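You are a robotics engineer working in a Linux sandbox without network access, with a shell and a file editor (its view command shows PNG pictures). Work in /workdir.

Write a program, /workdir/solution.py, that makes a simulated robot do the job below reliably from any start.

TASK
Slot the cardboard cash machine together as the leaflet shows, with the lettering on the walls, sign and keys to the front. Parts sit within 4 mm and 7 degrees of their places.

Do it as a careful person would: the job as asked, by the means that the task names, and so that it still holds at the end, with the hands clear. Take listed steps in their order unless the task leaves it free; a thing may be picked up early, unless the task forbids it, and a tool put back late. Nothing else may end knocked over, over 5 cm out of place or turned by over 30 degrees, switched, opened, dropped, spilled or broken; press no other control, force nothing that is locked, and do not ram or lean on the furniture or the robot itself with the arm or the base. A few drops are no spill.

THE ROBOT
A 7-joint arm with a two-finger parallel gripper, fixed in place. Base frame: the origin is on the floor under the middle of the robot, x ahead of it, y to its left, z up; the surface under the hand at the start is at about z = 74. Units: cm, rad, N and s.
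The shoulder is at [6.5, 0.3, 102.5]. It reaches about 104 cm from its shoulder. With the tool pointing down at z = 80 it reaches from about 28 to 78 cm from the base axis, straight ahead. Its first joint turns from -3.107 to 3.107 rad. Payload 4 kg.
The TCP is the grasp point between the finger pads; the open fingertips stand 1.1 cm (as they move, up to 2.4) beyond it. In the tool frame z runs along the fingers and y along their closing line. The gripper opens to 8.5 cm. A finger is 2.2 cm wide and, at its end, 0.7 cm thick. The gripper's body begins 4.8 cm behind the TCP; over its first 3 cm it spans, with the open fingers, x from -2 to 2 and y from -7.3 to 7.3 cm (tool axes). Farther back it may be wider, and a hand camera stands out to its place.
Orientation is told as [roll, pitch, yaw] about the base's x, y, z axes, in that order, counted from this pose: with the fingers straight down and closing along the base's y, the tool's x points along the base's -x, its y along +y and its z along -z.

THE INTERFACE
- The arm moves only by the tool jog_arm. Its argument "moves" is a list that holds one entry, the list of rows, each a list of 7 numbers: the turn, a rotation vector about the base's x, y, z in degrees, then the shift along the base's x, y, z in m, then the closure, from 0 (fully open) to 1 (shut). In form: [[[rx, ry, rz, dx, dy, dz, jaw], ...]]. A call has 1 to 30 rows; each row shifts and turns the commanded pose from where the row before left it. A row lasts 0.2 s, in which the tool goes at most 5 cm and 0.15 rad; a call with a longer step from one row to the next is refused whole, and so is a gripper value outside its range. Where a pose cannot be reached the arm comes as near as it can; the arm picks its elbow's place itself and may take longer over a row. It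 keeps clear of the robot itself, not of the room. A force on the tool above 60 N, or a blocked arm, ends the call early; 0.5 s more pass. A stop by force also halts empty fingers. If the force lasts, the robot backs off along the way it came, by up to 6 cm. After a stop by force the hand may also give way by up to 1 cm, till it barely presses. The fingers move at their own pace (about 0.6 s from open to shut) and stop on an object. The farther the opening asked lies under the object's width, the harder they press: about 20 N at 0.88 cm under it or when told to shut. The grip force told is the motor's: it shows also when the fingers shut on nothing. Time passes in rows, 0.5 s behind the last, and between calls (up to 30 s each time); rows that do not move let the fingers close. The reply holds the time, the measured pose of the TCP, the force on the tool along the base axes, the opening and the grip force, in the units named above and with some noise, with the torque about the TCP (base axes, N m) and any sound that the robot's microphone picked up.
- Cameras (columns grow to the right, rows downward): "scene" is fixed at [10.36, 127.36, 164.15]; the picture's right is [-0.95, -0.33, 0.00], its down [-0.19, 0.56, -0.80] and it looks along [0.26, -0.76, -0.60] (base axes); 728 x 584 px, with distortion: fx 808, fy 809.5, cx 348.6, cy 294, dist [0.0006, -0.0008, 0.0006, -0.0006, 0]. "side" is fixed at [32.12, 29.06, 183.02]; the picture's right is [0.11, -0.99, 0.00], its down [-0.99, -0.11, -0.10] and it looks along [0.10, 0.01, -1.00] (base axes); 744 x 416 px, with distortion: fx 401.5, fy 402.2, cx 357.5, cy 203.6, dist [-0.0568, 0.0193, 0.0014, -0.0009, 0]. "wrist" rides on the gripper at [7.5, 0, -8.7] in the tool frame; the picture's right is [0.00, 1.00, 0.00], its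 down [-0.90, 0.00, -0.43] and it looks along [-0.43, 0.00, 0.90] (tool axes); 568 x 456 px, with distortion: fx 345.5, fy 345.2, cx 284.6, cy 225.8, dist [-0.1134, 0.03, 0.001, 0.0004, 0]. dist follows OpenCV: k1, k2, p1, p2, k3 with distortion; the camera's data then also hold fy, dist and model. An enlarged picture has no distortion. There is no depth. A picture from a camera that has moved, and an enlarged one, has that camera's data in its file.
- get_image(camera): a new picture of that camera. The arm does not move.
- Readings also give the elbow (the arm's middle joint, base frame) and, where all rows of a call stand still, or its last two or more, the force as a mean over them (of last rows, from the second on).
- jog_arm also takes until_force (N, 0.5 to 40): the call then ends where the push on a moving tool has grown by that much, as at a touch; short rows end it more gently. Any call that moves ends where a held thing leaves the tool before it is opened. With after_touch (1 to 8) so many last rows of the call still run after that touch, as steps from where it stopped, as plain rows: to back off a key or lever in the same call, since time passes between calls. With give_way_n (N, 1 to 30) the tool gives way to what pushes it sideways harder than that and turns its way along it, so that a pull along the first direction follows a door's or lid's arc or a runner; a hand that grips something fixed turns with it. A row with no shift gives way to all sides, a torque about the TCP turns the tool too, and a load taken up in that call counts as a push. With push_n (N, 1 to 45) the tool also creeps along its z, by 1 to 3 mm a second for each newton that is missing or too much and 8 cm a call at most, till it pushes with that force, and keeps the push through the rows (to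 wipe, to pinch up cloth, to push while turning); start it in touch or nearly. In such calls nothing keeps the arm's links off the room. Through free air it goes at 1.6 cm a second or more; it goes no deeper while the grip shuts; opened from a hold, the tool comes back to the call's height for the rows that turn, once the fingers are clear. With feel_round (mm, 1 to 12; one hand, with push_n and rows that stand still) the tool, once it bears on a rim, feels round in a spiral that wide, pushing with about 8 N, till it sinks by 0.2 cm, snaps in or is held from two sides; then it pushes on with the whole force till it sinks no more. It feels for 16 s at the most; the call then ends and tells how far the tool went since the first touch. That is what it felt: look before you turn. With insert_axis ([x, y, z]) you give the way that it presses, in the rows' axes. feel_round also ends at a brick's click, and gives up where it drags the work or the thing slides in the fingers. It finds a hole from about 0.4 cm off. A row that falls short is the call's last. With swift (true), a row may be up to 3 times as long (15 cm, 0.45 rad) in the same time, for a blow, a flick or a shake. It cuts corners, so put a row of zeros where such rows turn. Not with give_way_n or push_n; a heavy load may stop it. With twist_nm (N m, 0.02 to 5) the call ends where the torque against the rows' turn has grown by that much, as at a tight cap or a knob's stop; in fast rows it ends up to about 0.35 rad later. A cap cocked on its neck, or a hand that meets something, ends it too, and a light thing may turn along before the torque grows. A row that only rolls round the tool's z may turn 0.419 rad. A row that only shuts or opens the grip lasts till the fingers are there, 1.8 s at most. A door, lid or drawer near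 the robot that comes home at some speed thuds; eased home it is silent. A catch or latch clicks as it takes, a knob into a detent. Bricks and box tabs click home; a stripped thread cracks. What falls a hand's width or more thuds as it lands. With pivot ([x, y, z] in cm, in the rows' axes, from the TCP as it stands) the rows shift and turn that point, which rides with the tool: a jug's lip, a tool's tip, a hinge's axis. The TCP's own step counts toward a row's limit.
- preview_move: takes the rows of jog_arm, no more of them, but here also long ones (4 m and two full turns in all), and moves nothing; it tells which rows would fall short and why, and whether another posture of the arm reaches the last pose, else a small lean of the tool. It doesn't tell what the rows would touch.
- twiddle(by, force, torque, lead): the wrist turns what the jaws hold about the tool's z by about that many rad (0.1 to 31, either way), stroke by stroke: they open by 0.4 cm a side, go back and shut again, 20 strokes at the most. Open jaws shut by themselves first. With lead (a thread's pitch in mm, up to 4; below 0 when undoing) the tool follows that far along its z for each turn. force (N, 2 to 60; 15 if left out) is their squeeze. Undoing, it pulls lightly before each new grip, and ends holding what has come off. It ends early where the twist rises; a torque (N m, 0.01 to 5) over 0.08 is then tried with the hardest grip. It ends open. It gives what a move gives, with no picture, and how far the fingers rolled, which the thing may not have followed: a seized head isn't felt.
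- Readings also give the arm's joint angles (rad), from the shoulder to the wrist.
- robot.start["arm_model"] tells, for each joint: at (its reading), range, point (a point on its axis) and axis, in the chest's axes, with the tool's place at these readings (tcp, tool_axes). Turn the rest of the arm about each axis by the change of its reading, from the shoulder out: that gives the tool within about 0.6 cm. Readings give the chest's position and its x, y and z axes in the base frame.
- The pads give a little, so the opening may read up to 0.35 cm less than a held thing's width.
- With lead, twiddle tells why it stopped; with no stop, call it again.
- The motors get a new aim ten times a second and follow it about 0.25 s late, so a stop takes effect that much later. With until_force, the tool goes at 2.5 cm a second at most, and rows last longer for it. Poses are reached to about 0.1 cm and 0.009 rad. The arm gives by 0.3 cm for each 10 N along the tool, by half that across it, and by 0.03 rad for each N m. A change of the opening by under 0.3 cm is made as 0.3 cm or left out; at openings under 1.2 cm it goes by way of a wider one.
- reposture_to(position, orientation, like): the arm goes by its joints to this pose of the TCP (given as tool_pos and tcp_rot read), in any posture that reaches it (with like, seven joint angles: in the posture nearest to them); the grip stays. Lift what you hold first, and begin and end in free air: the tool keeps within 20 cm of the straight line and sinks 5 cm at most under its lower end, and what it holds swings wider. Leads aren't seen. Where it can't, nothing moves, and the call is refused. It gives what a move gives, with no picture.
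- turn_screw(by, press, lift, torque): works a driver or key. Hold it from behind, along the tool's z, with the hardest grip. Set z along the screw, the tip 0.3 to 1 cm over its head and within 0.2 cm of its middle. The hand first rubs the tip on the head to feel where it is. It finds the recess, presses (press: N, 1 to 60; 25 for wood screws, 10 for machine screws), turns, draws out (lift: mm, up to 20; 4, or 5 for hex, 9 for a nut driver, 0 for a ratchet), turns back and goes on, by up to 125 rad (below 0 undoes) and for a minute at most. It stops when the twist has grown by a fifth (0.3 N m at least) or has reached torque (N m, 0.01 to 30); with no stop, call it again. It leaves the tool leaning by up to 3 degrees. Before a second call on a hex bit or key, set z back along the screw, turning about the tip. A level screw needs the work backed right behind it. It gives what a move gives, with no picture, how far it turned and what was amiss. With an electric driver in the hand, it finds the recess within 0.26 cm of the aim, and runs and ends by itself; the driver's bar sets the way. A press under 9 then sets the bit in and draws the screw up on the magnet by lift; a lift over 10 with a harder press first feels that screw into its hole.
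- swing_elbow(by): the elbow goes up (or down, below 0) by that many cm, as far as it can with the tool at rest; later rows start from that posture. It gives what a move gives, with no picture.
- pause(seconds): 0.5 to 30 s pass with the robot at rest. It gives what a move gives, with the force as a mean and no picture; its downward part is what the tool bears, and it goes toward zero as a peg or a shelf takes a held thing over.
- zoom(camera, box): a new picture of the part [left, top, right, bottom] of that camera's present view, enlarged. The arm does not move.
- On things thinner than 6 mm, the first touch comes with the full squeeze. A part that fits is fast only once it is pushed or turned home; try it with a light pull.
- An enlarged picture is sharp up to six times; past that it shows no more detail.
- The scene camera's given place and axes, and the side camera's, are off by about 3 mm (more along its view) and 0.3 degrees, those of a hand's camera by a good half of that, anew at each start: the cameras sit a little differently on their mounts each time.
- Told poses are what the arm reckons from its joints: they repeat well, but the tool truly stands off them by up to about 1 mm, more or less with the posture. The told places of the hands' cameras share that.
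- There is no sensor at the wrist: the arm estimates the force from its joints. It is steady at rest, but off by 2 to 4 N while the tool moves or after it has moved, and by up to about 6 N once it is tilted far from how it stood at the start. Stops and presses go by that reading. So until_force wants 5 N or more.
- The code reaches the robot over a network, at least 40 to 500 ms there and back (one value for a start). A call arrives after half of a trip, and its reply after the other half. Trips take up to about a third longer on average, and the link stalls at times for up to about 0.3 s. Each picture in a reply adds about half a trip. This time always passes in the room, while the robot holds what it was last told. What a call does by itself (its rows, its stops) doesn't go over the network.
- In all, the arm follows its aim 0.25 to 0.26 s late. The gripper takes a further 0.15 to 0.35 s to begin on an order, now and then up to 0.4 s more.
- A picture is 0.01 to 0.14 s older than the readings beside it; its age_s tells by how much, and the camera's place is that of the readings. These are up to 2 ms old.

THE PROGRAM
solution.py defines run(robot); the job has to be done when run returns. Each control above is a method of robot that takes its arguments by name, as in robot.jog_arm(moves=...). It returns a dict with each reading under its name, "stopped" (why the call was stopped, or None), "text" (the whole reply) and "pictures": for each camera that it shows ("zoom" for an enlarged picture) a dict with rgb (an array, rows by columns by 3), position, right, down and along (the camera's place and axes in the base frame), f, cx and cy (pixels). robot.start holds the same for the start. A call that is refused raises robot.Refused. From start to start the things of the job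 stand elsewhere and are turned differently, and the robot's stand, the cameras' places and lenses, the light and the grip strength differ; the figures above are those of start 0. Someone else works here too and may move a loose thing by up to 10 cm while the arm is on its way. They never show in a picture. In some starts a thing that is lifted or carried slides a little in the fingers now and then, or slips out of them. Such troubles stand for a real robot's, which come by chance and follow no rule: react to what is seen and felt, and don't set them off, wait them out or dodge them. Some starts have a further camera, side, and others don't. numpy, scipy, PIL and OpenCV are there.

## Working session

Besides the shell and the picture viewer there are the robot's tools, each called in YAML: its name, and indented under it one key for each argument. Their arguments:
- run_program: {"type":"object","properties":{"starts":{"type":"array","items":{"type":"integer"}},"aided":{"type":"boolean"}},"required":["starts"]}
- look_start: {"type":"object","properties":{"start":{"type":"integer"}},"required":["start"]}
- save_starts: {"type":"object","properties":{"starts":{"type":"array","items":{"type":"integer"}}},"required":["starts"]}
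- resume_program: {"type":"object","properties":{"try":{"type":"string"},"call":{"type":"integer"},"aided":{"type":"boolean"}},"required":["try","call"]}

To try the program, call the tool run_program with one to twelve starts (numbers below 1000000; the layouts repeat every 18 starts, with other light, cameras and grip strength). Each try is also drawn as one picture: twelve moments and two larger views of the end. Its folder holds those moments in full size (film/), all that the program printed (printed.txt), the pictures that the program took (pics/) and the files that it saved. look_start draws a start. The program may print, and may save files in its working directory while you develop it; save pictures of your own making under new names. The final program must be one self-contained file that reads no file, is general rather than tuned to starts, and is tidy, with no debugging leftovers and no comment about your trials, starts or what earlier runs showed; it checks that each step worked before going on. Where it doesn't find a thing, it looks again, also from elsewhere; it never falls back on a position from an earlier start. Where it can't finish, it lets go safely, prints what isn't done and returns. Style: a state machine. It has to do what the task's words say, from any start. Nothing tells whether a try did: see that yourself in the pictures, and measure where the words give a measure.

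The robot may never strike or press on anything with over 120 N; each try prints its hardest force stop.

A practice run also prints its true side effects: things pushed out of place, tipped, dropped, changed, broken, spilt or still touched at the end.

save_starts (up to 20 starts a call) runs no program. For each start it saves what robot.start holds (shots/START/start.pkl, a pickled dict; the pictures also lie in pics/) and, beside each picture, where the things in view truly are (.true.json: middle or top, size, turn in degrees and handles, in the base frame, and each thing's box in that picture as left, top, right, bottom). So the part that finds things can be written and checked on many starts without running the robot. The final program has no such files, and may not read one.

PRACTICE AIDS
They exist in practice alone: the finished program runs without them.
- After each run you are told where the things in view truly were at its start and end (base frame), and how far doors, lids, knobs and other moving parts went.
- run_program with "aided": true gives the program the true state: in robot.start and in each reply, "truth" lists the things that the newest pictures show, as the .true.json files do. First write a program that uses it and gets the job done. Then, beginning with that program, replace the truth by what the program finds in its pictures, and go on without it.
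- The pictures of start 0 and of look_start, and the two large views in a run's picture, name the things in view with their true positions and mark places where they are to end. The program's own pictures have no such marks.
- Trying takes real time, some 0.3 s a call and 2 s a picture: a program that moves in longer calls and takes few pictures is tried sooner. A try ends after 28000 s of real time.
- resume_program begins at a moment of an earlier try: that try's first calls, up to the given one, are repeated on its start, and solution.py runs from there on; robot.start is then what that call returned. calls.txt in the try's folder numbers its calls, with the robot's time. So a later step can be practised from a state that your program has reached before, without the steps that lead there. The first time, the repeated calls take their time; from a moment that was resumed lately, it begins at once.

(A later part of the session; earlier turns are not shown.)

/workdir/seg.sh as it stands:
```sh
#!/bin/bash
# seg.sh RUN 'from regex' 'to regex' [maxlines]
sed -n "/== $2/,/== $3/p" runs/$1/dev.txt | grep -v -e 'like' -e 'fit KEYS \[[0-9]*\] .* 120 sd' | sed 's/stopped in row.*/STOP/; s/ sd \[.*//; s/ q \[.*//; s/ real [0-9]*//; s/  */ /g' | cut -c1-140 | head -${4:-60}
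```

```bash
cd /workdir && sed -n 290,415p src/g_job.py
```

```text
    def run(self, state):
        while state:
            try:
                state = state()
            except (Setback, self.robot.Refused) as trouble:
                print(f'{self.part.name if self.part else "survey"}: {trouble}')
                self.setbacks[self.part] += 1
                state = None if state == self.finish else self.recover
            if state and self.setbacks[self.part] >= PATIENCE:
                state = self.finish

    @property
    def staging(self):
        """Whether the part is to be set down elsewhere than in its place."""
        return self.grasp.gates is not None

    @property
    def gates(self):
        return self.grasp.gates or self.part.gates

    def seated(self):
        return misplaced(self.part, self.bench.at[self.part]) < 0.8 + 0.05 * self.setbacks[self.part]

    # Moving

    def vantage(self, point, distance, heading=180):
        """A pose for looking at a point of the kit."""
        kit = self.bench.kit
        ahead = np.degrees(np.arctan2(kit[1, 0], kit[0, 0]))
        return self.pilot.vantage(apply(kit, point), distance, ahead + heading, self.eyes.on_hand)

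    def holding(self):
        return self.held is not None and self.arm.squeeze > 2 and self.arm.width > 0.12

    def check_hold(self):
        if not self.holding():
            raise Setback('it has slipped out of the fingers')

    def fly(self, goal, opening=OPEN, then=()):
        if self.held is None:
            self.arm.set_jaw(opening)
            movers = [(hand(round(opening, 1)), np.eye(4))]
        else:
            movers = [(hand(self.grasp.width), np.eye(4)), (self.part.shape, self.held)]
        arrived = self.pilot.fly(goal, Obstacles(self.bench.bodies()), movers, then)
        if self.held is not None:
            self.check_hold()
        if not arrived:
            raise Setback('the arm was stopped on its way')

    def backed_off(self, tool, T):
        """The tool's pose drawn back until its fingers are clear of the part at the pose T."""
        part = Obstacles([(self.part.shape, T)])
        poses = [tool @ pose((0, 0, -back)) for back in np.arange(1.0, 10, 0.5)]
        return next((P for P in poses if room(part, 0, [P]) >= 0.5), poses[-1]) @ pose((0, 0, -1.2))

    def set_out(self):
        self.goal, self.way, self.hunt, self.looks = self.grasp.goal, self.grasp.way, Hunt(self.gates), 0

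    def way_out(self):
        """The direction in which the held part left where it was."""
        up = self.grasp.taken[:3, 2]
        return up if up[2] > 0.975 else Z

    def offset(self):
        """Where the held part's foot is, counted from its goal."""
        foot = self.part.shape.foot(self.goal)
        return apply(self.arm.tool @ self.held, foot) - apply(self.goal, foot)

    def engaged(self):
        """Whether the held part is so far into its seat that drawing it out might lift its neighbours."""
        offset = self.offset()
        return not self.staging and offset[2] < max(self.part.gates) - 0.8 \
            and norm(offset - along(self.way, offset[2])) < 0.7

    def steer(self, offsets, square=False, **options):
        """Take the held part's foot through offsets from its goal. square: also turn the part as it is to sit."""
        R, foot = (self.goal if square else self.arm.tool @ self.held)[:3, :3], self.part.shape.foot(self.goal)
        origin = apply(self.goal, foot) - R @ foot
        free = self.arm.move(*(pose(origin + d, R) @ inv(self.held) for d in offsets), **options)
        self.check_hold()
        return free

    # Finding the work

    def survey(self):
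        """Find the kit, and learn how the cameras truly sit."""
        bench, eyes = self.bench, self.eyes
        scene = eyes.look('scene') if self.setbacks else eyes.lenses['scene']
        fit = find_kit(scene)
        if fit.support < 0.6:
            raise Setback('the kit is not to be seen')
        bench.kit = pose(np.r_[fit.T[:2, 3], SURFACE - TABLE], turn(Z, np.degrees(unstep(fit.T)[5])))
        if self.arm.joints[1] < -0.3 or abs(self.arm.joints[2]) > 0.9:
            self.arm.reposture(self.vantage((-8, -15, 0), 40))
        sightings, pads = [], []
        for heading in (-90, 90, 180):
            self.fly(self.vantage((0, 0, 0), 27, heading))
            view = eyes.look('wrist', apply(bench.kit, BASE.corners))
            sightings.append((view, Fit(BASE, bench.kit, spread(0.6, 0.7), [view], most=500)))
        for prism in PADS.prisms:
            view = eyes.look('wrist', apply(self.arm.tool, Shape(prism).corners))
            view.hand = []
            basis = spread(0.3, 0.3, pivot=eyes.on_hand[:3, 3])
            pads.append((view, Fit(PADS, self.arm.tool, basis, [view]), self.arm.tool))
        if min(fit.support for _, fit in sightings) < 0.6:
            raise Setback('the base is not clearly seen')
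        bench.kit, eyes.mounts['wrist'] = calibrate(sightings, bench.kit, pads)
        bench.set_scene_camera([scene])
        return self.choose

    def choose(self):
        """Take up the next part of the leaflet."""
        left = [p for p in PARTS if p not in self.bench.fitted]
        if not left:
            return self.finish if self.inspected else self.inspect
        self.part, self.grasp = left[0], None
        return self.scan if self.bench.missing() else self.plan

    def scan(self):
        """Look for the missing parts: round where they last were, then along the table, ever further afield."""
        bench, views = self.bench, []
        sweeps = [(site + np.array([-8 * Y, -9 * X, 8 * Y]), 33) for p in bench.missing() for site in bench.sites(p)]
        sweeps += [(np.linspace((x, first, MAT), (x, last, MAT), count), distance) for x, first, last, count, distance
                   in ((-18, -42, 8, 5, 31), (-4, -48, 42, 6, 44), (-26, -48, 42, 6, 44))]
```

```bash
cd /workdir && ./seg.sh 022_start50 'back wall:plan' 'left side wall:plan' 140 | cut -c1-200
```

```text
== back wall:plan call 269
 choose_grasp None 2s
 choose_grasp None 0s
 choose_grasp c2.70 w0.6 o1.6 r1.7 tcp[ 0.00 -4.05 7.43] z[ 0.00 -0.71 -0.71] cam[ 0.00 -0.71 0.71] 0s
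 choose_grasp c2.41 w0.6 o2.8 r1.7 tcp[ 0.00 -2.38 7.27] z[ 0.00 -0.61 -0.79] cam[ 0.00 -0.79 0.61] 0s
== back wall:approach call 269
 271 jog 13 t 379.5 [34.85, -71.22, 92.64] F [-1.2, -1.3, 1.5] w 1.68 0.0
 fit BACK [272] [ 0.07 -0.08 0.01 0.08 0.30 0.24] 0.99/0.72 92
== back wall:grip call 273
 274 jog 1 t 380.7 [34.71, -71.44, 92.31] F [-2.1, -2.2, -0.9] w 1.68 0.1 1s 
 275 jog 9 un=7 t 383.2 [32.69, -73.42, 89.5] F [-0.2, -0.6, 0.4] w 1.68 0.0 2s 
 276 jog 2 un=7 t 384.2 [32.43, -73.67, 89.17] F [0.0, -0.1, 1.0] w 1.68 0.0 1s 
 277 jog 1 t 385.4 [32.44, -73.67, 89.13] F [0.1, 0.0, 1.0] w 0.61 35.1 2s 
 278 jog 2 t 387.3 off [ 3.41 -29.11 0.16] rot [-0.03 0.28 0.27] F [-1.2, -0.5, 2.1] w 0.61 16.9 5s 
== back wall:carry call 278
 280 jog 16 t 391.2 off [-2.43 -0.03 16.13] rot [-0.09 0.16 -0.12] F [-2.0, 0.9, 0.0] w 0.61 16.5
== back wall:align call 280
 fit group [281] [ 0.23 -0.09 -0.07 -0.00 -0.04 0.01] 0.94/0.61 131
 fit group [282] [-0.13 -0.08 -0.03 -0.05 0.00 0.08] 1.00/0.69 31
 fit BACK [281] [-0.00 0.02 -0.08 -0.32 0.01 0.12] 0.90/0.62 58
 fit BACK [281] [-0.02 -0.81 -1.06 -7.83 0.03 0.23] 0.98/0.64 64
 fit BACK [281] [-0.01 -0.05 -0.05 -0.35 -0.00 0.06] 0.95/0.64 64
 fit SIDE [281] [-0.03 -0.04 0.01 0.32 -0.01 0.01] 0.96/0.62 100
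 fit SIDE [281] [0.00 0.00 0.00 0.00 0.00 0.00] 0.00/0.00 0
 sway [-0.01 -0.03 0.00] [-0.32 0.00]
== back wall:insert call 282
 283 jog 2 t 392.9 off [-2.39 0.04 15.96] rot [ 0.17 -0.22 -0.07] F [-1.2, 0.5, 8.1] w 0.61 17.1 5s 
 284 jog 20 un=6 t 394.6 off [-2.30 -0.04 16.00] rot [ 0.29 -0.43 0.01] F [-1.1, -1.4, 0.9] w 0.61 16.8 6s STOP
 285 jog 15 t 398.2 off [-2.28 -0.02 15.99] rot [ 0.17 -0.34 0.05] F [0.5, -1.9, 7.4] w 0.61 16.9
 286 jog 20 un=8 t 400.0 off [-2.31 -0.03 16.00] rot [ 0.29 -0.43 0.13] F [-0.6, -1.1, 2.3] w 0.61 17.0 6s STOP
 287 jog 20 un=6 t 402.4 off [-2.49 -0.22 15.95] rot [-0.06 -0.06 0.11] F [0.8, -1.1, 0.6] w 0.61 16.8 7s STOP
 288 jog 15 t 406.0 off [-2.37 -0.14 15.97] rot [ 0.06 -0.34 0.16] F [-1.7, -0.4, 5.8] w 0.61 16.6
 289 jog 20 un=8 t 407.8 off [-2.40 -0.12 15.99] rot [ 0.17 -0.38 0.15] F [-2.3, 0.6, 0.8] w 0.61 16.4 5s STOP
 290 jog 20 un=6 t 412.4 off [-2.45 0.21 13.76] rot [ 0.29 -0.22 0.10] F [-3.1, -2.5, 1.4] w 0.57 16.2 15s STOP
 291 jog 15 t 415.9 off [-2.47 0.15 13.51] rot [ 0.17 -0.34 0.05] F [-2.4, -1.6, 4.1] w 0.57 16.9
 292 jog 20 un=8 t 417.2 off [-2.56 0.16 13.49] rot [ 0.29 -0.14 0.02] F [-2.0, -1.5, 0.8] w 0.61 16.5 6s STOP
 293 jog 15 t 420.8 off [-2.42 0.15 13.37] rot [ 0.17 -0.43 0.01] F [-2.0, -1.6, 5.4] w 0.61 16.6
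 294 jog 20 un=8 t 422.2 off [-2.39 0.10 13.37] rot [ 0.29 -0.51 -0.02] F [-0.3, -2.5, 2.1] w 0.61 16.6 4s STOP
 295 jog 2 t 423.2 off [-2.52 0.06 14.15] rot [ 0.00 -0.02 0.01] F [-1.5, -0.7, -0.6] w 0.61 16.8 3s 
== back wall:align call 295
 fit group [296] [ 0.16 -0.10 -0.11 -0.05 0.04 -0.16] 0.98/0.66 122
 fit group [297] [-0.06 -0.02 -0.04 -0.07 0.00 0.12] 0.98/0.69 57
 fit BACK [296] [-0.01 0.03 -0.05 -0.09 0.01 0.25] 0.87/0.57 52
 fit BACK [296] [ 0.04 0.14 -1.29 -4.37 0.04 0.21] 0.98/0.68 50
 fit BACK [296] [-0.00 -0.03 -0.04 -0.20 0.00 0.04] 0.98/0.68 51
 fit SIDE [296] [-0.05 0.16 0.01 -1.54 -0.01 0.24] 0.96/0.61 77
 fit SIDE [296] [0.00 0.00 0.00 0.00 0.00 0.00] 0.00/0.00 0
 sway [-0.03 0.15 0.00] [1.54 0.00]
 298 jog 4 t 425.3 off [-2.48 -0.25 16.22] rot [0.44 0.11 0.11] F [-0.5, -1.7, -0.2] w 0.57 16.7 5s 
== back wall:align call 298
 fit group [299] [ 0.25 -0.09 0.01 -0.05 0.11 -0.11] 0.94/0.59 176
 fit group [300] [-0.12 -0.01 -0.08 -0.04 0.01 0.06] 1.00/0.67 29
 fit BACK [299] [ 0.03 -0.07 -0.10 -0.61 -0.00 0.20] 0.96/0.68 49
 fit BACK [299] [ 0.04 -0.67 -0.58 -2.97 0.00 0.15] 0.94/0.70 54
 fit BACK [299] [-0.00 -0.02 -0.03 -0.06 0.00 0.04] 0.94/0.70 54
 fit SIDE [299] [-0.08 -0.08 0.02 0.61 -0.02 -0.02] 0.94/0.62 72
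 fit SIDE [299] [0.00 0.00 0.00 0.00 0.00 0.00] 0.00/0.00 0
 sway [-0.04 -0.06 0.01] [-0.61 0.00]
== back wall:insert call 300
 301 jog 2 t 427.2 off [-2.37 0.06 15.53] rot [-0.09 -0.07 0.06] F [-1.0, -0.4, 0.0] w 0.61 16.2 3s 
 302 jog 2 t 428.1 off [-2.38 -0.12 15.38] rot [-0.21 0.01 -0.01] F [-1.6, -2.0, -0.3] w 0.61 17.1 1s 
 303 jog 20 un=6 t 431.8 off [-2.46 -0.15 12.65] rot [-0.32 -0.16 0.08] F [-2.1, -1.0, 1.4] w 0.57 16.6 8s STOP
 304 jog 15 t 435.5 off [-2.43 -0.25 12.49] rot [-0.38 -0.29 -0.04] F [-1.2, 0.5, 5.0] w 0.61 16.5
 305 jog 20 un=8 t 436.9 off [-2.35 -0.35 12.42] rot [-0.61 -0.46 -0.06] F [-1.2, -1.2, 0.4] w 0.61 16.9 4s STOP
 306 jog 15 t 440.5 off [-2.23 -0.39 12.34] rot [-0.73 -0.76 -0.15] F [-2.0, 1.4, 5.0] w 0.61 16.5
 307 jog 20 un=8 t 441.9 off [-2.12 -0.55 12.28] rot [-0.91 -0.97 -0.19] F [-1.6, 0.7, 1.4] w 0.61 16.8 6s STOP
 308 jog 20 un=6 t 443.8 off [-2.33 -0.01 12.27] rot [-0.91 -1.06 -0.17] F [0.0, -2.1, -0.5] w 0.61 17.3 8s STOP
 309 jog 15 t 447.5 off [-2.39 -0.10 12.07] rot [-0.91 -1.15 -0.27] F [-2.0, 0.3, 6.3] w 0.61 16.8
 310 jog 20 un=8 t 448.8 off [-2.47 -0.11 12.03] rot [-0.91 -0.97 -0.13] F [-1.6, -1.0, 2.7] w 0.61 16.8 5s STOP
 311 jog 15 t 452.4 off [-2.46 -0.08 11.89] rot [-1.03 -1.19 -0.23] F [-1.5, 0.0, 7.2] w 0.61 16.6
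 312 jog 20 un=8 t 453.7 off [-2.46 -0.05 11.91] rot [-0.91 -1.06 -0.17] F [-1.8, -0.7, 4.5] w 0.61 15.9 5s STOP
 313 jog 20 un=6 t 455.5 off [-2.47 -0.21 11.94] rot [-0.91 -0.97 -0.24] F [-1.1, -2.0, 1.9] w 0.61 16.9 7s STOP
 314 jog 15 t 459.1 off [-2.46 -0.18 11.89] rot [-1.03 -1.27 -0.27] F [-2.7, -1.2, 7.6] w 0.61 16.5
 315 jog 20 un=8 t 460.4 off [-2.22 -0.29 11.90] rot [-1.26 -1.48 -0.19] F [-1.4, 0.9, 2.3] w 0.61 16.9 5s STOP
 316 jog 2 t 461.4 off [-2.20 -0.29 12.75] rot [-1.15 -1.36 -0.19] F [-2.1, -0.6, -0.5] w 0.61 16.2 4s 
== back wall:align call 316
 fit group [317] [ 0.26 -0.21 -0.00 0.03 0.02 0.08] 0.90/0.62 172
 fit group [318] [ 0.05 0.08 -0.03 0.00 0.02 0.00] 0.78/0.56 116
 fit BACK [317, 318] [ 0.00 -0.20 -0.03 -0.73 0.02 0.29] 0.61/0.37 311
 fit BACK [317, 318] [-0.01 -0.13 0.01 -0.95 0.03 0.33] 0.61/0.37 310
 fit BACK [317, 318] [-0.01 -0.07 0.01 -0.01 0.05 0.02] 0.62/0.38 311
 fit BACK [317, 318] [ 0.01 -2.21 -0.41 -3.82 0.06 0.01] 0.85/0.51 313
 fit BACK [317, 318] [-0.01 0.01 -0.00 0.06 0.07 0.11] 0.85/0.51 313
 fit SIDE [317, 318] [-0.03 -0.28 0.01 2.36 0.16 0.09] 0.92/0.57 246
 fit SIDE [317, 318] [-0.00 -0.12 0.01 0.82 0.02 0.08] 0.95/0.55 211
 sway [-0.01 -0.30 -0.00] [-2.36 -0.82]
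 319 jog 4 t 465.4 off [-2.31 -2.72 16.13] rot [ 0.12 0.06 -0.18] F [-0.8, -0.6, -0.1] w 0.61 16.7 11s 
== back wall:align call 319
 fit group [320] [ 0.24 -0.26 -0.08 0.03 -0.04 0.10] 0.96/0.61 179
 fit group [321] [-0.08 -0.00 -0.05 -0.00 0.00 0.00] 0.92/0.76 13
 fit BACK [320] [ 0.05 -0.09 -0.04 -0.55 -0.01 0.23] 0.97/0.62 62
 fit BACK [320] [ 0.05 -0.34 -0.57 -4.20 -0.03 0.22] 0.97/0.64 65
 fit BACK [320] [-0.00 -0.02 -0.03 -0.20 0.00 0.02] 0.97/0.64 65
 fit SIDE [320] [-0.05 0.14 0.01 -1.01 -0.00 -0.22] 0.98/0.65 83
 fit SIDE [320] [-0.06 0.09 0.01 -0.55 -0.01 0.08] 1.00/0.56 4
 sway [-0.06 0.16 0.01] [1.01 0.55]
== back wall:insert call 321
 322 jog 6 t 468.1 off [-2.44 0.36 15.50] rot [-0.06 0.08 -0.02] F [-0.8, -1.8, 0.0] w 0.61 17.3 3s 
 323 jog 20 un=6 t 471.9 off [-2.31 0.14 12.68] rot [-0.07 0.03 0.01] F [-0.5, -2.3, 0.0] w 0.61 17.0 8s STOP
 324 jog 15 t 475.5 off [-2.36 0.16 12.51] rot [-0.12 -0.15 -0.08] F [-1.5, -0.7, 5.4] w 0.61 16.9
 325 jog 20 un=8 t 477.0 off [-2.24 0.10 12.46] rot [-0.24 -0.47 -0.01] F [-0.9, -0.2, 0.6] w 0.61 16.8 5s STOP
 326 jog 15 t 480.6 off [-2.17 0.06 12.35] rot [-0.36 -0.74 -0.04] F [-1.4, 0.5, 5.6] w 0.61 16.8
 327 jog 20 un=8 t 481.9 off [-2.21 -0.01 12.33] rot [-0.47 -0.88 -0.11] F [-1.1, -0.9, 3.0] w 0.61 16.7 5s STOP
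 328 jog 20 un=6 t 483.8 off [-2.63 0.37 12.21] rot [-0.07 -0.66 0.01] F [-1.9, -1.3, -0.1] w 0.61 17.0 6s STOP
 329 jog 15 t 487.4 off [-2.68 0.31 11.90] rot [-0.13 -0.66 -0.11] F [-0.5, -0.1, 5.9] w 0.61 16.9
 330 jog 20 un=8 t 488.8 off [-2.56 0.29 11.88] rot [-0.25 -0.88 -0.22] F [-0.2, -1.2, 2.5] w 0.61 16.6 4s STOP
 331 jog 15 t 492.3 off [-2.74 0.30 11.81] rot [-0.36 -0.65 -0.16] F [-2.5, -1.0, 8.8] w 0.61 16.8
 332 jog 20 un=8 t 493.6 off [-2.48 0.23 11.82] rot [-0.48 -0.88 -0.33] F [-2.9, -1.7, 2.9] w 0.61 17.4 4s STOP
 333 jog 20 un=6 t 495.6 off [-2.12 0.21 11.51] rot [-0.59 -0.88 -0.28] F [-2.7, -1.0, 2.7] w 0.61 16.9 5s STOP
 334 jog 15 t 499.1 off [-2.13 0.21 11.44] rot [-0.59 -1.11 -0.22] F [-1.4, 1.8, 6.2] w 0.61 17.2
 335 jog 20 un=8 t 500.5 off [-2.04 0.23 11.44] rot [-0.66 -1.52 -0.20] F [-1.1, 1.1, 2.3] w 0.61 16.9 4s STOP
 336 jog 2 t 501.6 off [-2.35 0.20 12.13] rot [-0.59 -0.74 -0.21] F [-0.5, -0.4, -1.3] w 0.61 16.6 3s 
== back wall:align call 336
 fit group [337] [ 0.22 -0.08 0.02 -0.00 0.06 0.03] 0.90/0.51 267
 fit group [338] [-0.09 0.06 -0.06 -0.18 0.10 -0.10] 0.90/0.59 175
 fit BACK [337, 338] [ 0.04 -0.42 -0.25 -3.16 0.04 0.31] 0.60/0.38 324
 fit BACK [337, 338] [ 0.05 -0.81 -0.43 -7.38 -0.00 0.01] 0.81/0.52 324
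 fit BACK [337, 338] [ 0.00 0.00 0.00 -0.00 -0.00 0.00] 0.82/0.52 324
 fit SIDE [337, 338] [ 0.06 -0.52 0.04 4.01 0.16 0.13] 0.89/0.54 392
 fit SIDE [337, 338] [ 0.01 -0.34 0.02 2.53 0.02 -0.11] 0.79/0.42 205
 sway [ 0.04 -0.66 0.01] [-4.01 -2.53]
 339 jog 5 t 508.3 off [-2.42 -1.57 16.24] rot [ 0.19 -0.28 0.26] F [-1.2, -1.1, -2.8] w 0.61 16.8 18s 
== back wall:align call 339
 fit group [340] [ 0.27 -0.15 -0.06 0.03 -0.04 0.05] 0.93/0.59 417
 fit group [341] [-0.13 -0.15 -0.02 -0.01 0.03 0.03] 1.00/0.77 23
 fit BACK [340] [ 0.03 -0.17 -0.03 -0.51 -0.01 0.31] 0.94/0.66 64
 fit BACK [340] [ 0.04 0.04 -0.44 -1.50 -0.02 0.30] 0.97/0.67 64
 fit BACK [340] [-0.00 -0.01 -0.02 -0.06 0.00 0.05] 0.95/0.68 64
 fit SIDE [340] [ 0.12 -0.12 0.03 1.20 0.06 0.11] 0.87/0.53 190
 fit SIDE [340] [ 0.14 0.25 0.00 -1.95 0.11 0.02] 0.60/0.51 10
!! back wall: a side wall leans
== back wall:recover call 341
== back wall:put_back call 341
== back wall:carry call 341
 preview 17 would fall short: row 15 (row 15: joint 4 at its end (1 is at the shoulder); short by 3.6 cm and 0.0 rad; no clear posture reach
 preview 30 would fall short: row 19, 20, 21, 22, 23, 24, 25, 26, 27, 28, 29, 30 (row 19: joint 7 at its end (1 is at the shoulder); short b
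 344 jog 15 t 513.3 off [-35.36 22.83 35.93] rot [-0.26 -0.55 -0.01] F [0.0, -3.2, -0.9] w 0.61 17.2
 345 rep t 515.2 off [-36.67 9.09 35.95] rot [ 0.03 -0.20 0.08] F [0.3, 0.4, -0.4] w 0.61 17.2
 preview 22 would fall short: row 20 (row 20: joint 4 at its end (1 is at the shoulder); short by 3.7 cm and 0.0 rad; no clear posture reach
!! back wall: no clear way for the arm
```

```bash
cd /workdir && cat src/d_arm.py src/e_plan.py
```

```text
# ----------------------------------------------------------------------------
# The arm
# ----------------------------------------------------------------------------

DOWN = np.diag([-1.0, 1.0, -1.0])
UPPER_ARM, FOREARM, WRIST = 42.08, 31.43, 30.95
FIRM = 15.0


class Setback(Exception):
    """A step did not work as planned."""


@lru_cache(None)
def limb(length):
    return Shape(Prism('z', -5, length + 5, circle(0, 0, 12, 8)))


class Chain:
    """The arm's kinematics, from the model that the robot tells."""

    def __init__(self, start):
        model = start['arm_model']
        chest = pose(start['chest position'], np.array(start['chest axes']).T)
        self.at, self.range = np.array(model['at']), np.array(model['range'])
        self.points = apply(chest, model['point'])
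        self.axes = unit(np.array(model['axis']) @ chest[:3, :3].T)
        self.tool = chest @ pose(model['tcp'], Rotation.from_matrix(np.array(model['tool_axes']).T).as_matrix())
        self.shoulder = np.r_[self.points[0, :2], self.points[1, 2]]

    def stretch(self, tools):
        """For tool poses and a raised elbow: the wrist's distance from the shoulder, its bend and its roll."""
        y, z = tools[..., :3, 1], tools[..., :3, 2]
        out = tools[..., :3, 3] - WRIST * z - self.shoulder
        distance = norm(out, axis=-1, keepdims=True)
        up = unit(Z - unit(out) * unit(out)[..., 2:])
        along = (FOREARM ** 2 - UPPER_ARM ** 2 + distance ** 2) / (2 * distance)
        forearm = unit(along * unit(out) - np.sqrt((FOREARM ** 2 - along ** 2).clip(0)) * up)
        hinge = np.cross(up, out)
        hinge = unit(hinge - (forearm + z) * (hinge * z).sum(-1, keepdims=True)
                     / (1 + (forearm * z).sum(-1, keepdims=True)))
        roll = np.arctan2((np.cross(hinge, y) * z).sum(-1), -(hinge * y).sum(-1))
        swivel = np.cross(forearm, z)
        roll_alone = np.arctan2((np.cross(swivel, y) * z).sum(-1), -(swivel * y).sum(-1))
        bend = np.arccos((forearm * z).sum(-1).clip(-1, 1))
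        return distance[..., 0], bend, np.where(bend > 0.5, roll_alone, roll)

    def within_reach(self, T, nearest, farthest):
        """The pose, shifted level as far as the reach demands, and leant outward as far as the wrist does."""
        axis = np.cross(T[:3, 3] - self.shoulder, Z)
        for lean in range(0, 60, 2):
            P = pose(T[:3, 3], turn(axis, lean) @ T[:3, :3])
            out = P[:3, 3] - WRIST * P[:3, 2] - self.shoulder
            level = np.sqrt(max(np.clip(norm(out), nearest, farthest) ** 2 - out[2] ** 2, 0))
            P = shifted(P, np.r_[unit(out[:2]) * level - out[:2], 0])
            if self.stretch(P)[1] < 1.99:
                break
        return P

    def forward(self, joints):
        """The tool's pose, and a point on each joint's axis with its direction."""
        T, points, axes = np.eye(4), [], []
        for p, a, R in zip(self.points, self.axes,
                           Rotation.from_rotvec(self.axes * (joints - self.at)[:, None]).as_matrix()):
            points.append(apply(T, p))
            axes.append(T[:3, :3] @ a)
            T = T @ pose(p - R @ p, R)
        return T @ self.tool, np.array(points), np.array(axes)

    def limbs(self, joints):
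        """The arm's links as bodies, from the stand to the wrist."""
        points = self.forward(joints)[1]
        ends = [self.shoulder - 40 * Z, self.shoulder, points[3], points[5]]
        return [(limb(round(norm(b - a))), pose(a, Rotation.align_vectors([b - a], [Z])[0].as_matrix()))
                for a, b in zip(ends, ends[1:])]

    def solve(self, goal, joints):
        """Joint angles near the given ones that reach the goal, or None."""
        for _ in range(80):
            T, points, axes = self.forward(joints)
            error = np.r_[(goal - T)[:3, 3] / 30, Rotation.from_matrix(goal[:3, :3] @ T[:3, :3].T).as_rotvec()]
            if norm(error) < 0.001:
                return joints
            J = np.vstack([np.cross(axes, T[:3, 3] - points).T / 30, axes.T])
            change = J.T @ np.linalg.solve(J @ J.T + 1e-4 * np.eye(6), error)
            joints = np.clip(joints + change * min(1, 0.3 / np.abs(change).max()), *self.range.T)
        return None

    def upright(self, goal):
        """A posture for the goal with the elbow up and the joints clear of their stops."""
        heading = np.arctan2(*(goal[:2, 3] - self.shoulder[:2])[::-1])
        found = [self.solve(goal, np.array([heading + e / 2, 0.6, e, 1.2, -e / 2, 1.2, last]))
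                 for e in (0, 0.5, -0.5) for last in (-2, 0, 2)]
        return min((q for q in found if q is not None), default=None, key=lambda q: abs(q[2]) + 0.2 * abs(q[4])
                   - 4 * min(0.3, np.minimum(q - self.range[:, 0], self.range[:, 1] - q).min()))


class Arm:
    """Moves the tool through poses, and keeps the latest readings."""

    def __init__(self, robot):
        self.robot, self.chain, self.jaw = robot, Chain(robot.start), 0.0
        self.stiffnesses = []
        self.note(robot.start)

    def note(self, reply):
        self.tool = pose(reply['tool_pos'], Rotation.from_euler('xyz', reply['tcp_rot']).as_matrix() @ DOWN)
        self.reading, self.joints = self.tool, np.array(reply['joint angles'])
        self.width, self.squeeze = reply['gripper_width'], reply['grip_force']

    def rows(self, poses, stride, radians):
        rows, last = [], self.tool
        for T in poses:
            shift = (T - last)[:3, 3]
            rotation = Rotation.from_matrix(T[:3, :3] @ last[:3, :3].T).as_rotvec()
            n = max(1, int(np.ceil(max(norm(shift) / stride, norm(rotation) / radians))))
            rows += [np.r_[np.degrees(rotation) / n, shift / 100 / n, self.jaw].tolist()] * n
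            last = T
        return rows

    def reaches(self, way, then=()):
        """Whether the arm can follow the way, and then go through further poses."""
        rows = self.rows([*thinned(np.array(way), 30 - len(then)), *then], 100, 3.2)
        return 'fall short' not in self.robot.preview_move(moves=[rows])['text']

    def move(self, *poses, stride=4.6, **options):
        """Go through the poses. Tells whether nothing stopped the arm."""
        rows = self.rows(poses, stride, 0.145)
        for i in range(0, len(rows), 30):
            reply = self.robot.jog_arm(moves=[rows[i:i + 30]], **options)
            self.note(self.robot.pause(seconds=1) if 'left the tool' in (reply['stopped'] or '') else reply)
            if reply['stopped'] or 'out of reach' in reply['text']:
                return False
        return True

    def set_jaw(self, width):
        """The opening for the moves to come; at 0 the fingers shut on what is between them."""
        self.jaw = float(np.clip(1 - width / 8.55, 0, 1)) if width < OPEN else 0.0

    def grip(self, width):
        self.set_jaw(width)
        self.move(self.tool)

    def pinch(self, width):
        """Close on a thing with a force that card can bear. Tells whether the fingers hold it.

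        The force grows with how far the opening lies under the width; each grip shows how fast.
        """
        under = FIRM / np.median(self.stiffnesses or [60])
        for _ in range(3):
            self.grip(width - 0.045 - under)
            if not max(0.12, width - 0.4) < self.width < width + 0.25:
                return False
            if self.jaw < 1 and self.width > width - 0.12:
                self.stiffnesses.append(np.clip(self.squeeze / under, 17, 80))
            if self.squeeze > 0.6 * FIRM:
                break
            under = min(under * FIRM / max(self.squeeze, 1), under + 0.4)
            self.grip(width + 0.4)
        return self.squeeze > 3

    def reposture(self, goal):
        joints = self.chain.upright(goal)
        if joints is None:
            raise Setback('no posture reaches the goal')
        angles = Rotation.from_matrix(goal[:3, :3] @ DOWN).as_euler('xyz')
        self.note(self.robot.reposture_to(position=goal[:3, 3].tolist(), orientation=angles.tolist(),
                                          like=joints.tolist()))


class Eyes:
    """Takes pictures, and keeps what is known of the cameras' true poses."""

    def __init__(self, robot, arm):
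        self.robot, self.arm = robot, arm
        self.lenses = {name: View(robot.start['pictures'][name]) for name in ('wrist', 'scene')}
        self.mounts = {name: np.eye(4) for name in self.lenses}
        self.on_hand, self.discords = inv(arm.tool) @ self.lenses['wrist'].told, []

    def camera(self, name, tool):
        return (tool @ self.on_hand if name == 'wrist' else self.lenses[name].told) @ self.mounts[name]

    def pixels(self, name, points, tool):
        return self.lenses[name].project(points, self.camera(name, tool))

    def discord(self, position):
        """How far the hand camera's told places steadily lie from where the arm's readings put them."""
        tool = self.arm.reading
        self.discords.append(np.c_[tool[:3, :3], np.eye(3), position - (tool @ self.on_hand)[:3, 3]])
        rows = np.vstack(self.discords)
        return rows[-3:, :6] @ np.linalg.lstsq(rows[:, :6], rows[:, 6], rcond=0.02)[0]

    def look(self, name, points=None):
        """A view of a camera: whole, or enlarged round the points."""
        if points is None:
            picture = self.robot.get_image(camera=name)['pictures'][name]
        else:
            size = self.lenses[name].size
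            pixels = self.pixels(name, points, self.arm.tool).clip(0, size)
            low, high = pixels.min(0), pixels.max(0)
            half = size * np.clip(((high - low + 8) / size).max(), 1 / 6, 0.98) / 2
            middle = np.clip((low + high) / 2, half, size - half)
            box = np.rint(np.r_[middle - half, middle + half]).astype(int).tolist()
            picture = self.robot.zoom(camera=name, box=box)['pictures']['zoom']
        if name == 'wrist':
            picture = {**picture, 'position': picture['position'] - self.discord(np.array(picture['position']))}
        view = View(picture, self.mounts[name])
        if name == 'wrist':
            self.arm.tool = view.told @ inv(self.on_hand)
        view.hand = [(hand(round(self.arm.width, 1), name != 'wrist'), self.arm.tool)]
        if name != 'wrist':
            view.hand += self.arm.chain.limbs(self.arm.joints)
        return view


# ----------------------------------------------------------------------------
# Ways through the air
# ----------------------------------------------------------------------------

NEAREST, FARTHEST = 25.5, 73.0
SURFACE = 74.0
CRUISE = SURFACE + 8.5


def swing_and_twist(T):
    """The tool's lean from straight down, as a rotation vector, and its turn about the vertical."""
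    lean = unit(np.cross(-Z, T[:3, 2])) * np.arccos(np.clip(-T[2, 2], -1, 1))
    R = Rotation.from_rotvec(-lean).as_matrix() @ T[:3, :3] @ DOWN
    return lean, np.arctan2(R[1, 0], R[0, 0])


class Pilot:
    """Brings the hand, with what it holds, to a pose: up, across and down."""

    def __init__(self, arm):
        self.arm, self.chain = arm, arm.chain

    def legs(self, start, goal, height, turns):
        (lean0, twist0), (lean1, twist1) = swing_and_twist(start), swing_and_twist(goal)
        twist = (twist1 - twist0 + np.pi) % (2 * np.pi) - np.pi + 2 * np.pi * turns
        a, b = (shifted(T, (0, 0, max(0, height - T[2, 3]))) for T in (start, goal))
        n = int(np.ceil(max(norm((b - a)[:3, 3]) / 4.2, np.hypot(twist, norm(lean1 - lean0)) / 0.135, 1)))
        far = np.clip(self.chain.stretch(np.array([start, goal]))[0] + (0.5, 0), 71.5, FARTHEST + 0.2)
        near = np.clip(self.chain.stretch(np.array([start, goal]))[0], 0, 29)

        def limited(T, share):
            return self.chain.within_reach(T, *(np.interp(share, (0, 1), v) for v in (near, far)))

        def vertical(A, B, share):
            count = int(np.ceil(abs(B[2, 3] - A[2, 3]) / 4.2))
            return [limited(between(A, B, (i + 1) / count), share) for i in range(count)]

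        across = []
        for s in np.arange(1, n + 1) / n:
            lean = Rotation.from_rotvec(lean0 + s * (lean1 - lean0)).as_matrix()
            across.append(limited(pose((a + s * (b - a))[:3, 3],
                                       lean @ turn(Z, np.degrees(twist0 + s * twist)) @ DOWN), s))
        return vertical(start, a, 0), across, vertical(b, goal, 1)

    def plan(self, start, goal, turns, movers, obstacles):
        """The lowest way that is clear. movers: shapes with their poses in the tool's frame."""
        def gaps(T):
            return np.array([obstacles.gap(shape, T @ at, 1.6) for shape, at in movers])

        def hanging(T):
            return T[2, 3] - min(apply(T @ at, shape.corners)[:, 2].min() for shape, at in movers)

        first, last = (np.minimum(gaps(T), 0.4) - 0.12 for T in (start, goal))
        lowest = max(start[2, 3], goal[2, 3])
        if norm((goal - start)[:2, 3]) > 4:
            lowest = max(lowest, CRUISE + max(hanging(start), hanging(goal)))
        for height in lowest + np.arange(0, 32, 2.0):
            up, across, down = self.legs(start, goal, height, turns)
            legs = (([start, *up][-1:] + across, 1.5), (up, first), (down, last))
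            if all((gaps(T) > need).all() for leg, need in legs for T in leg):
                return [*up, *up[-1:], *across, *across[-1:], *down][:-1] + [goal]
        return None

    def ways(self, goal):
        """Whole turns to add to the shortest twist, the likeliest first."""
        start = self.arm.tool
        twist = (swing_and_twist(goal)[1] - swing_and_twist(start)[1] + np.pi) % (2 * np.pi) - np.pi
        wrists = [T[:3, 3] - WRIST * T[:3, 2] - self.chain.shoulder for T in (start, goal)]
        heading = np.diff(np.unwrap([np.arctan2(w[1], w[0]) for w in wrists]))[0]
        roll = self.arm.joints[6] + self.arm.joints[4] * np.cos(self.arm.joints[5]) + twist - heading
        return sorted((0, -1, 1), key=lambda turns: abs(roll + 2 * np.pi * turns) + 0.1 * abs(turns))[:2]

    def fly(self, goal, obstacles, movers, then=()):
        """Go to the goal in a posture from which the poses in `then` can be reached."""
        for turns in self.ways(goal):
            way = self.plan(self.arm.tool, goal, turns, movers, obstacles)
            if way and self.arm.reaches(way, then):
                return self.arm.move(*way)
        return self.fly_by_joints(goal, obstacles, movers, then)

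    def fly_by_joints(self, goal, obstacles, movers, then):
        """Change the posture high above everything, then come down."""
        height = obstacles.high[1:, 2].max() + 10 + max(norm(s.high - s.low) for s, _ in movers[1:] or [(PADS, 0)])
        high = [self.chain.within_reach(shifted(T, (0, 0, max(0, height - T[2, 3]))), 32, 62)
                for T in (self.arm.tool, goal)]
        way = self.plan(self.arm.tool, high[0], 0, movers, obstacles)
        if way is None or not self.arm.move(*way):
            return False
        self.arm.reposture(high[1])
        way = self.plan(self.arm.tool, goal, 0, movers, obstacles)
        if way is None or not self.arm.reaches(way, then):
            raise Setback('no clear way for the arm')
        return self.arm.move(*way)

    def vantage(self, target, distance, heading, camera):
        """A tool pose from which the hand's camera has the target above the fingers in its picture."""
        R = turn(Z, heading) @ DOWN
        T = pose(-R @ (distance * unit((-0.25, 0, 1)) + camera[:3, 3]), R)
        axis = np.cross(Z, self.chain.shoulder - target)
        leaning = np.array([pose(target, turn(axis, lean)) @ T for lean in sorted(range(-24, 49, 4), key=abs)])
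        reach, bend, _ = self.chain.stretch(leaning)
        return leaning[np.argmax((reach > 30) & (reach < 71) & (bend < 1.9))]
```

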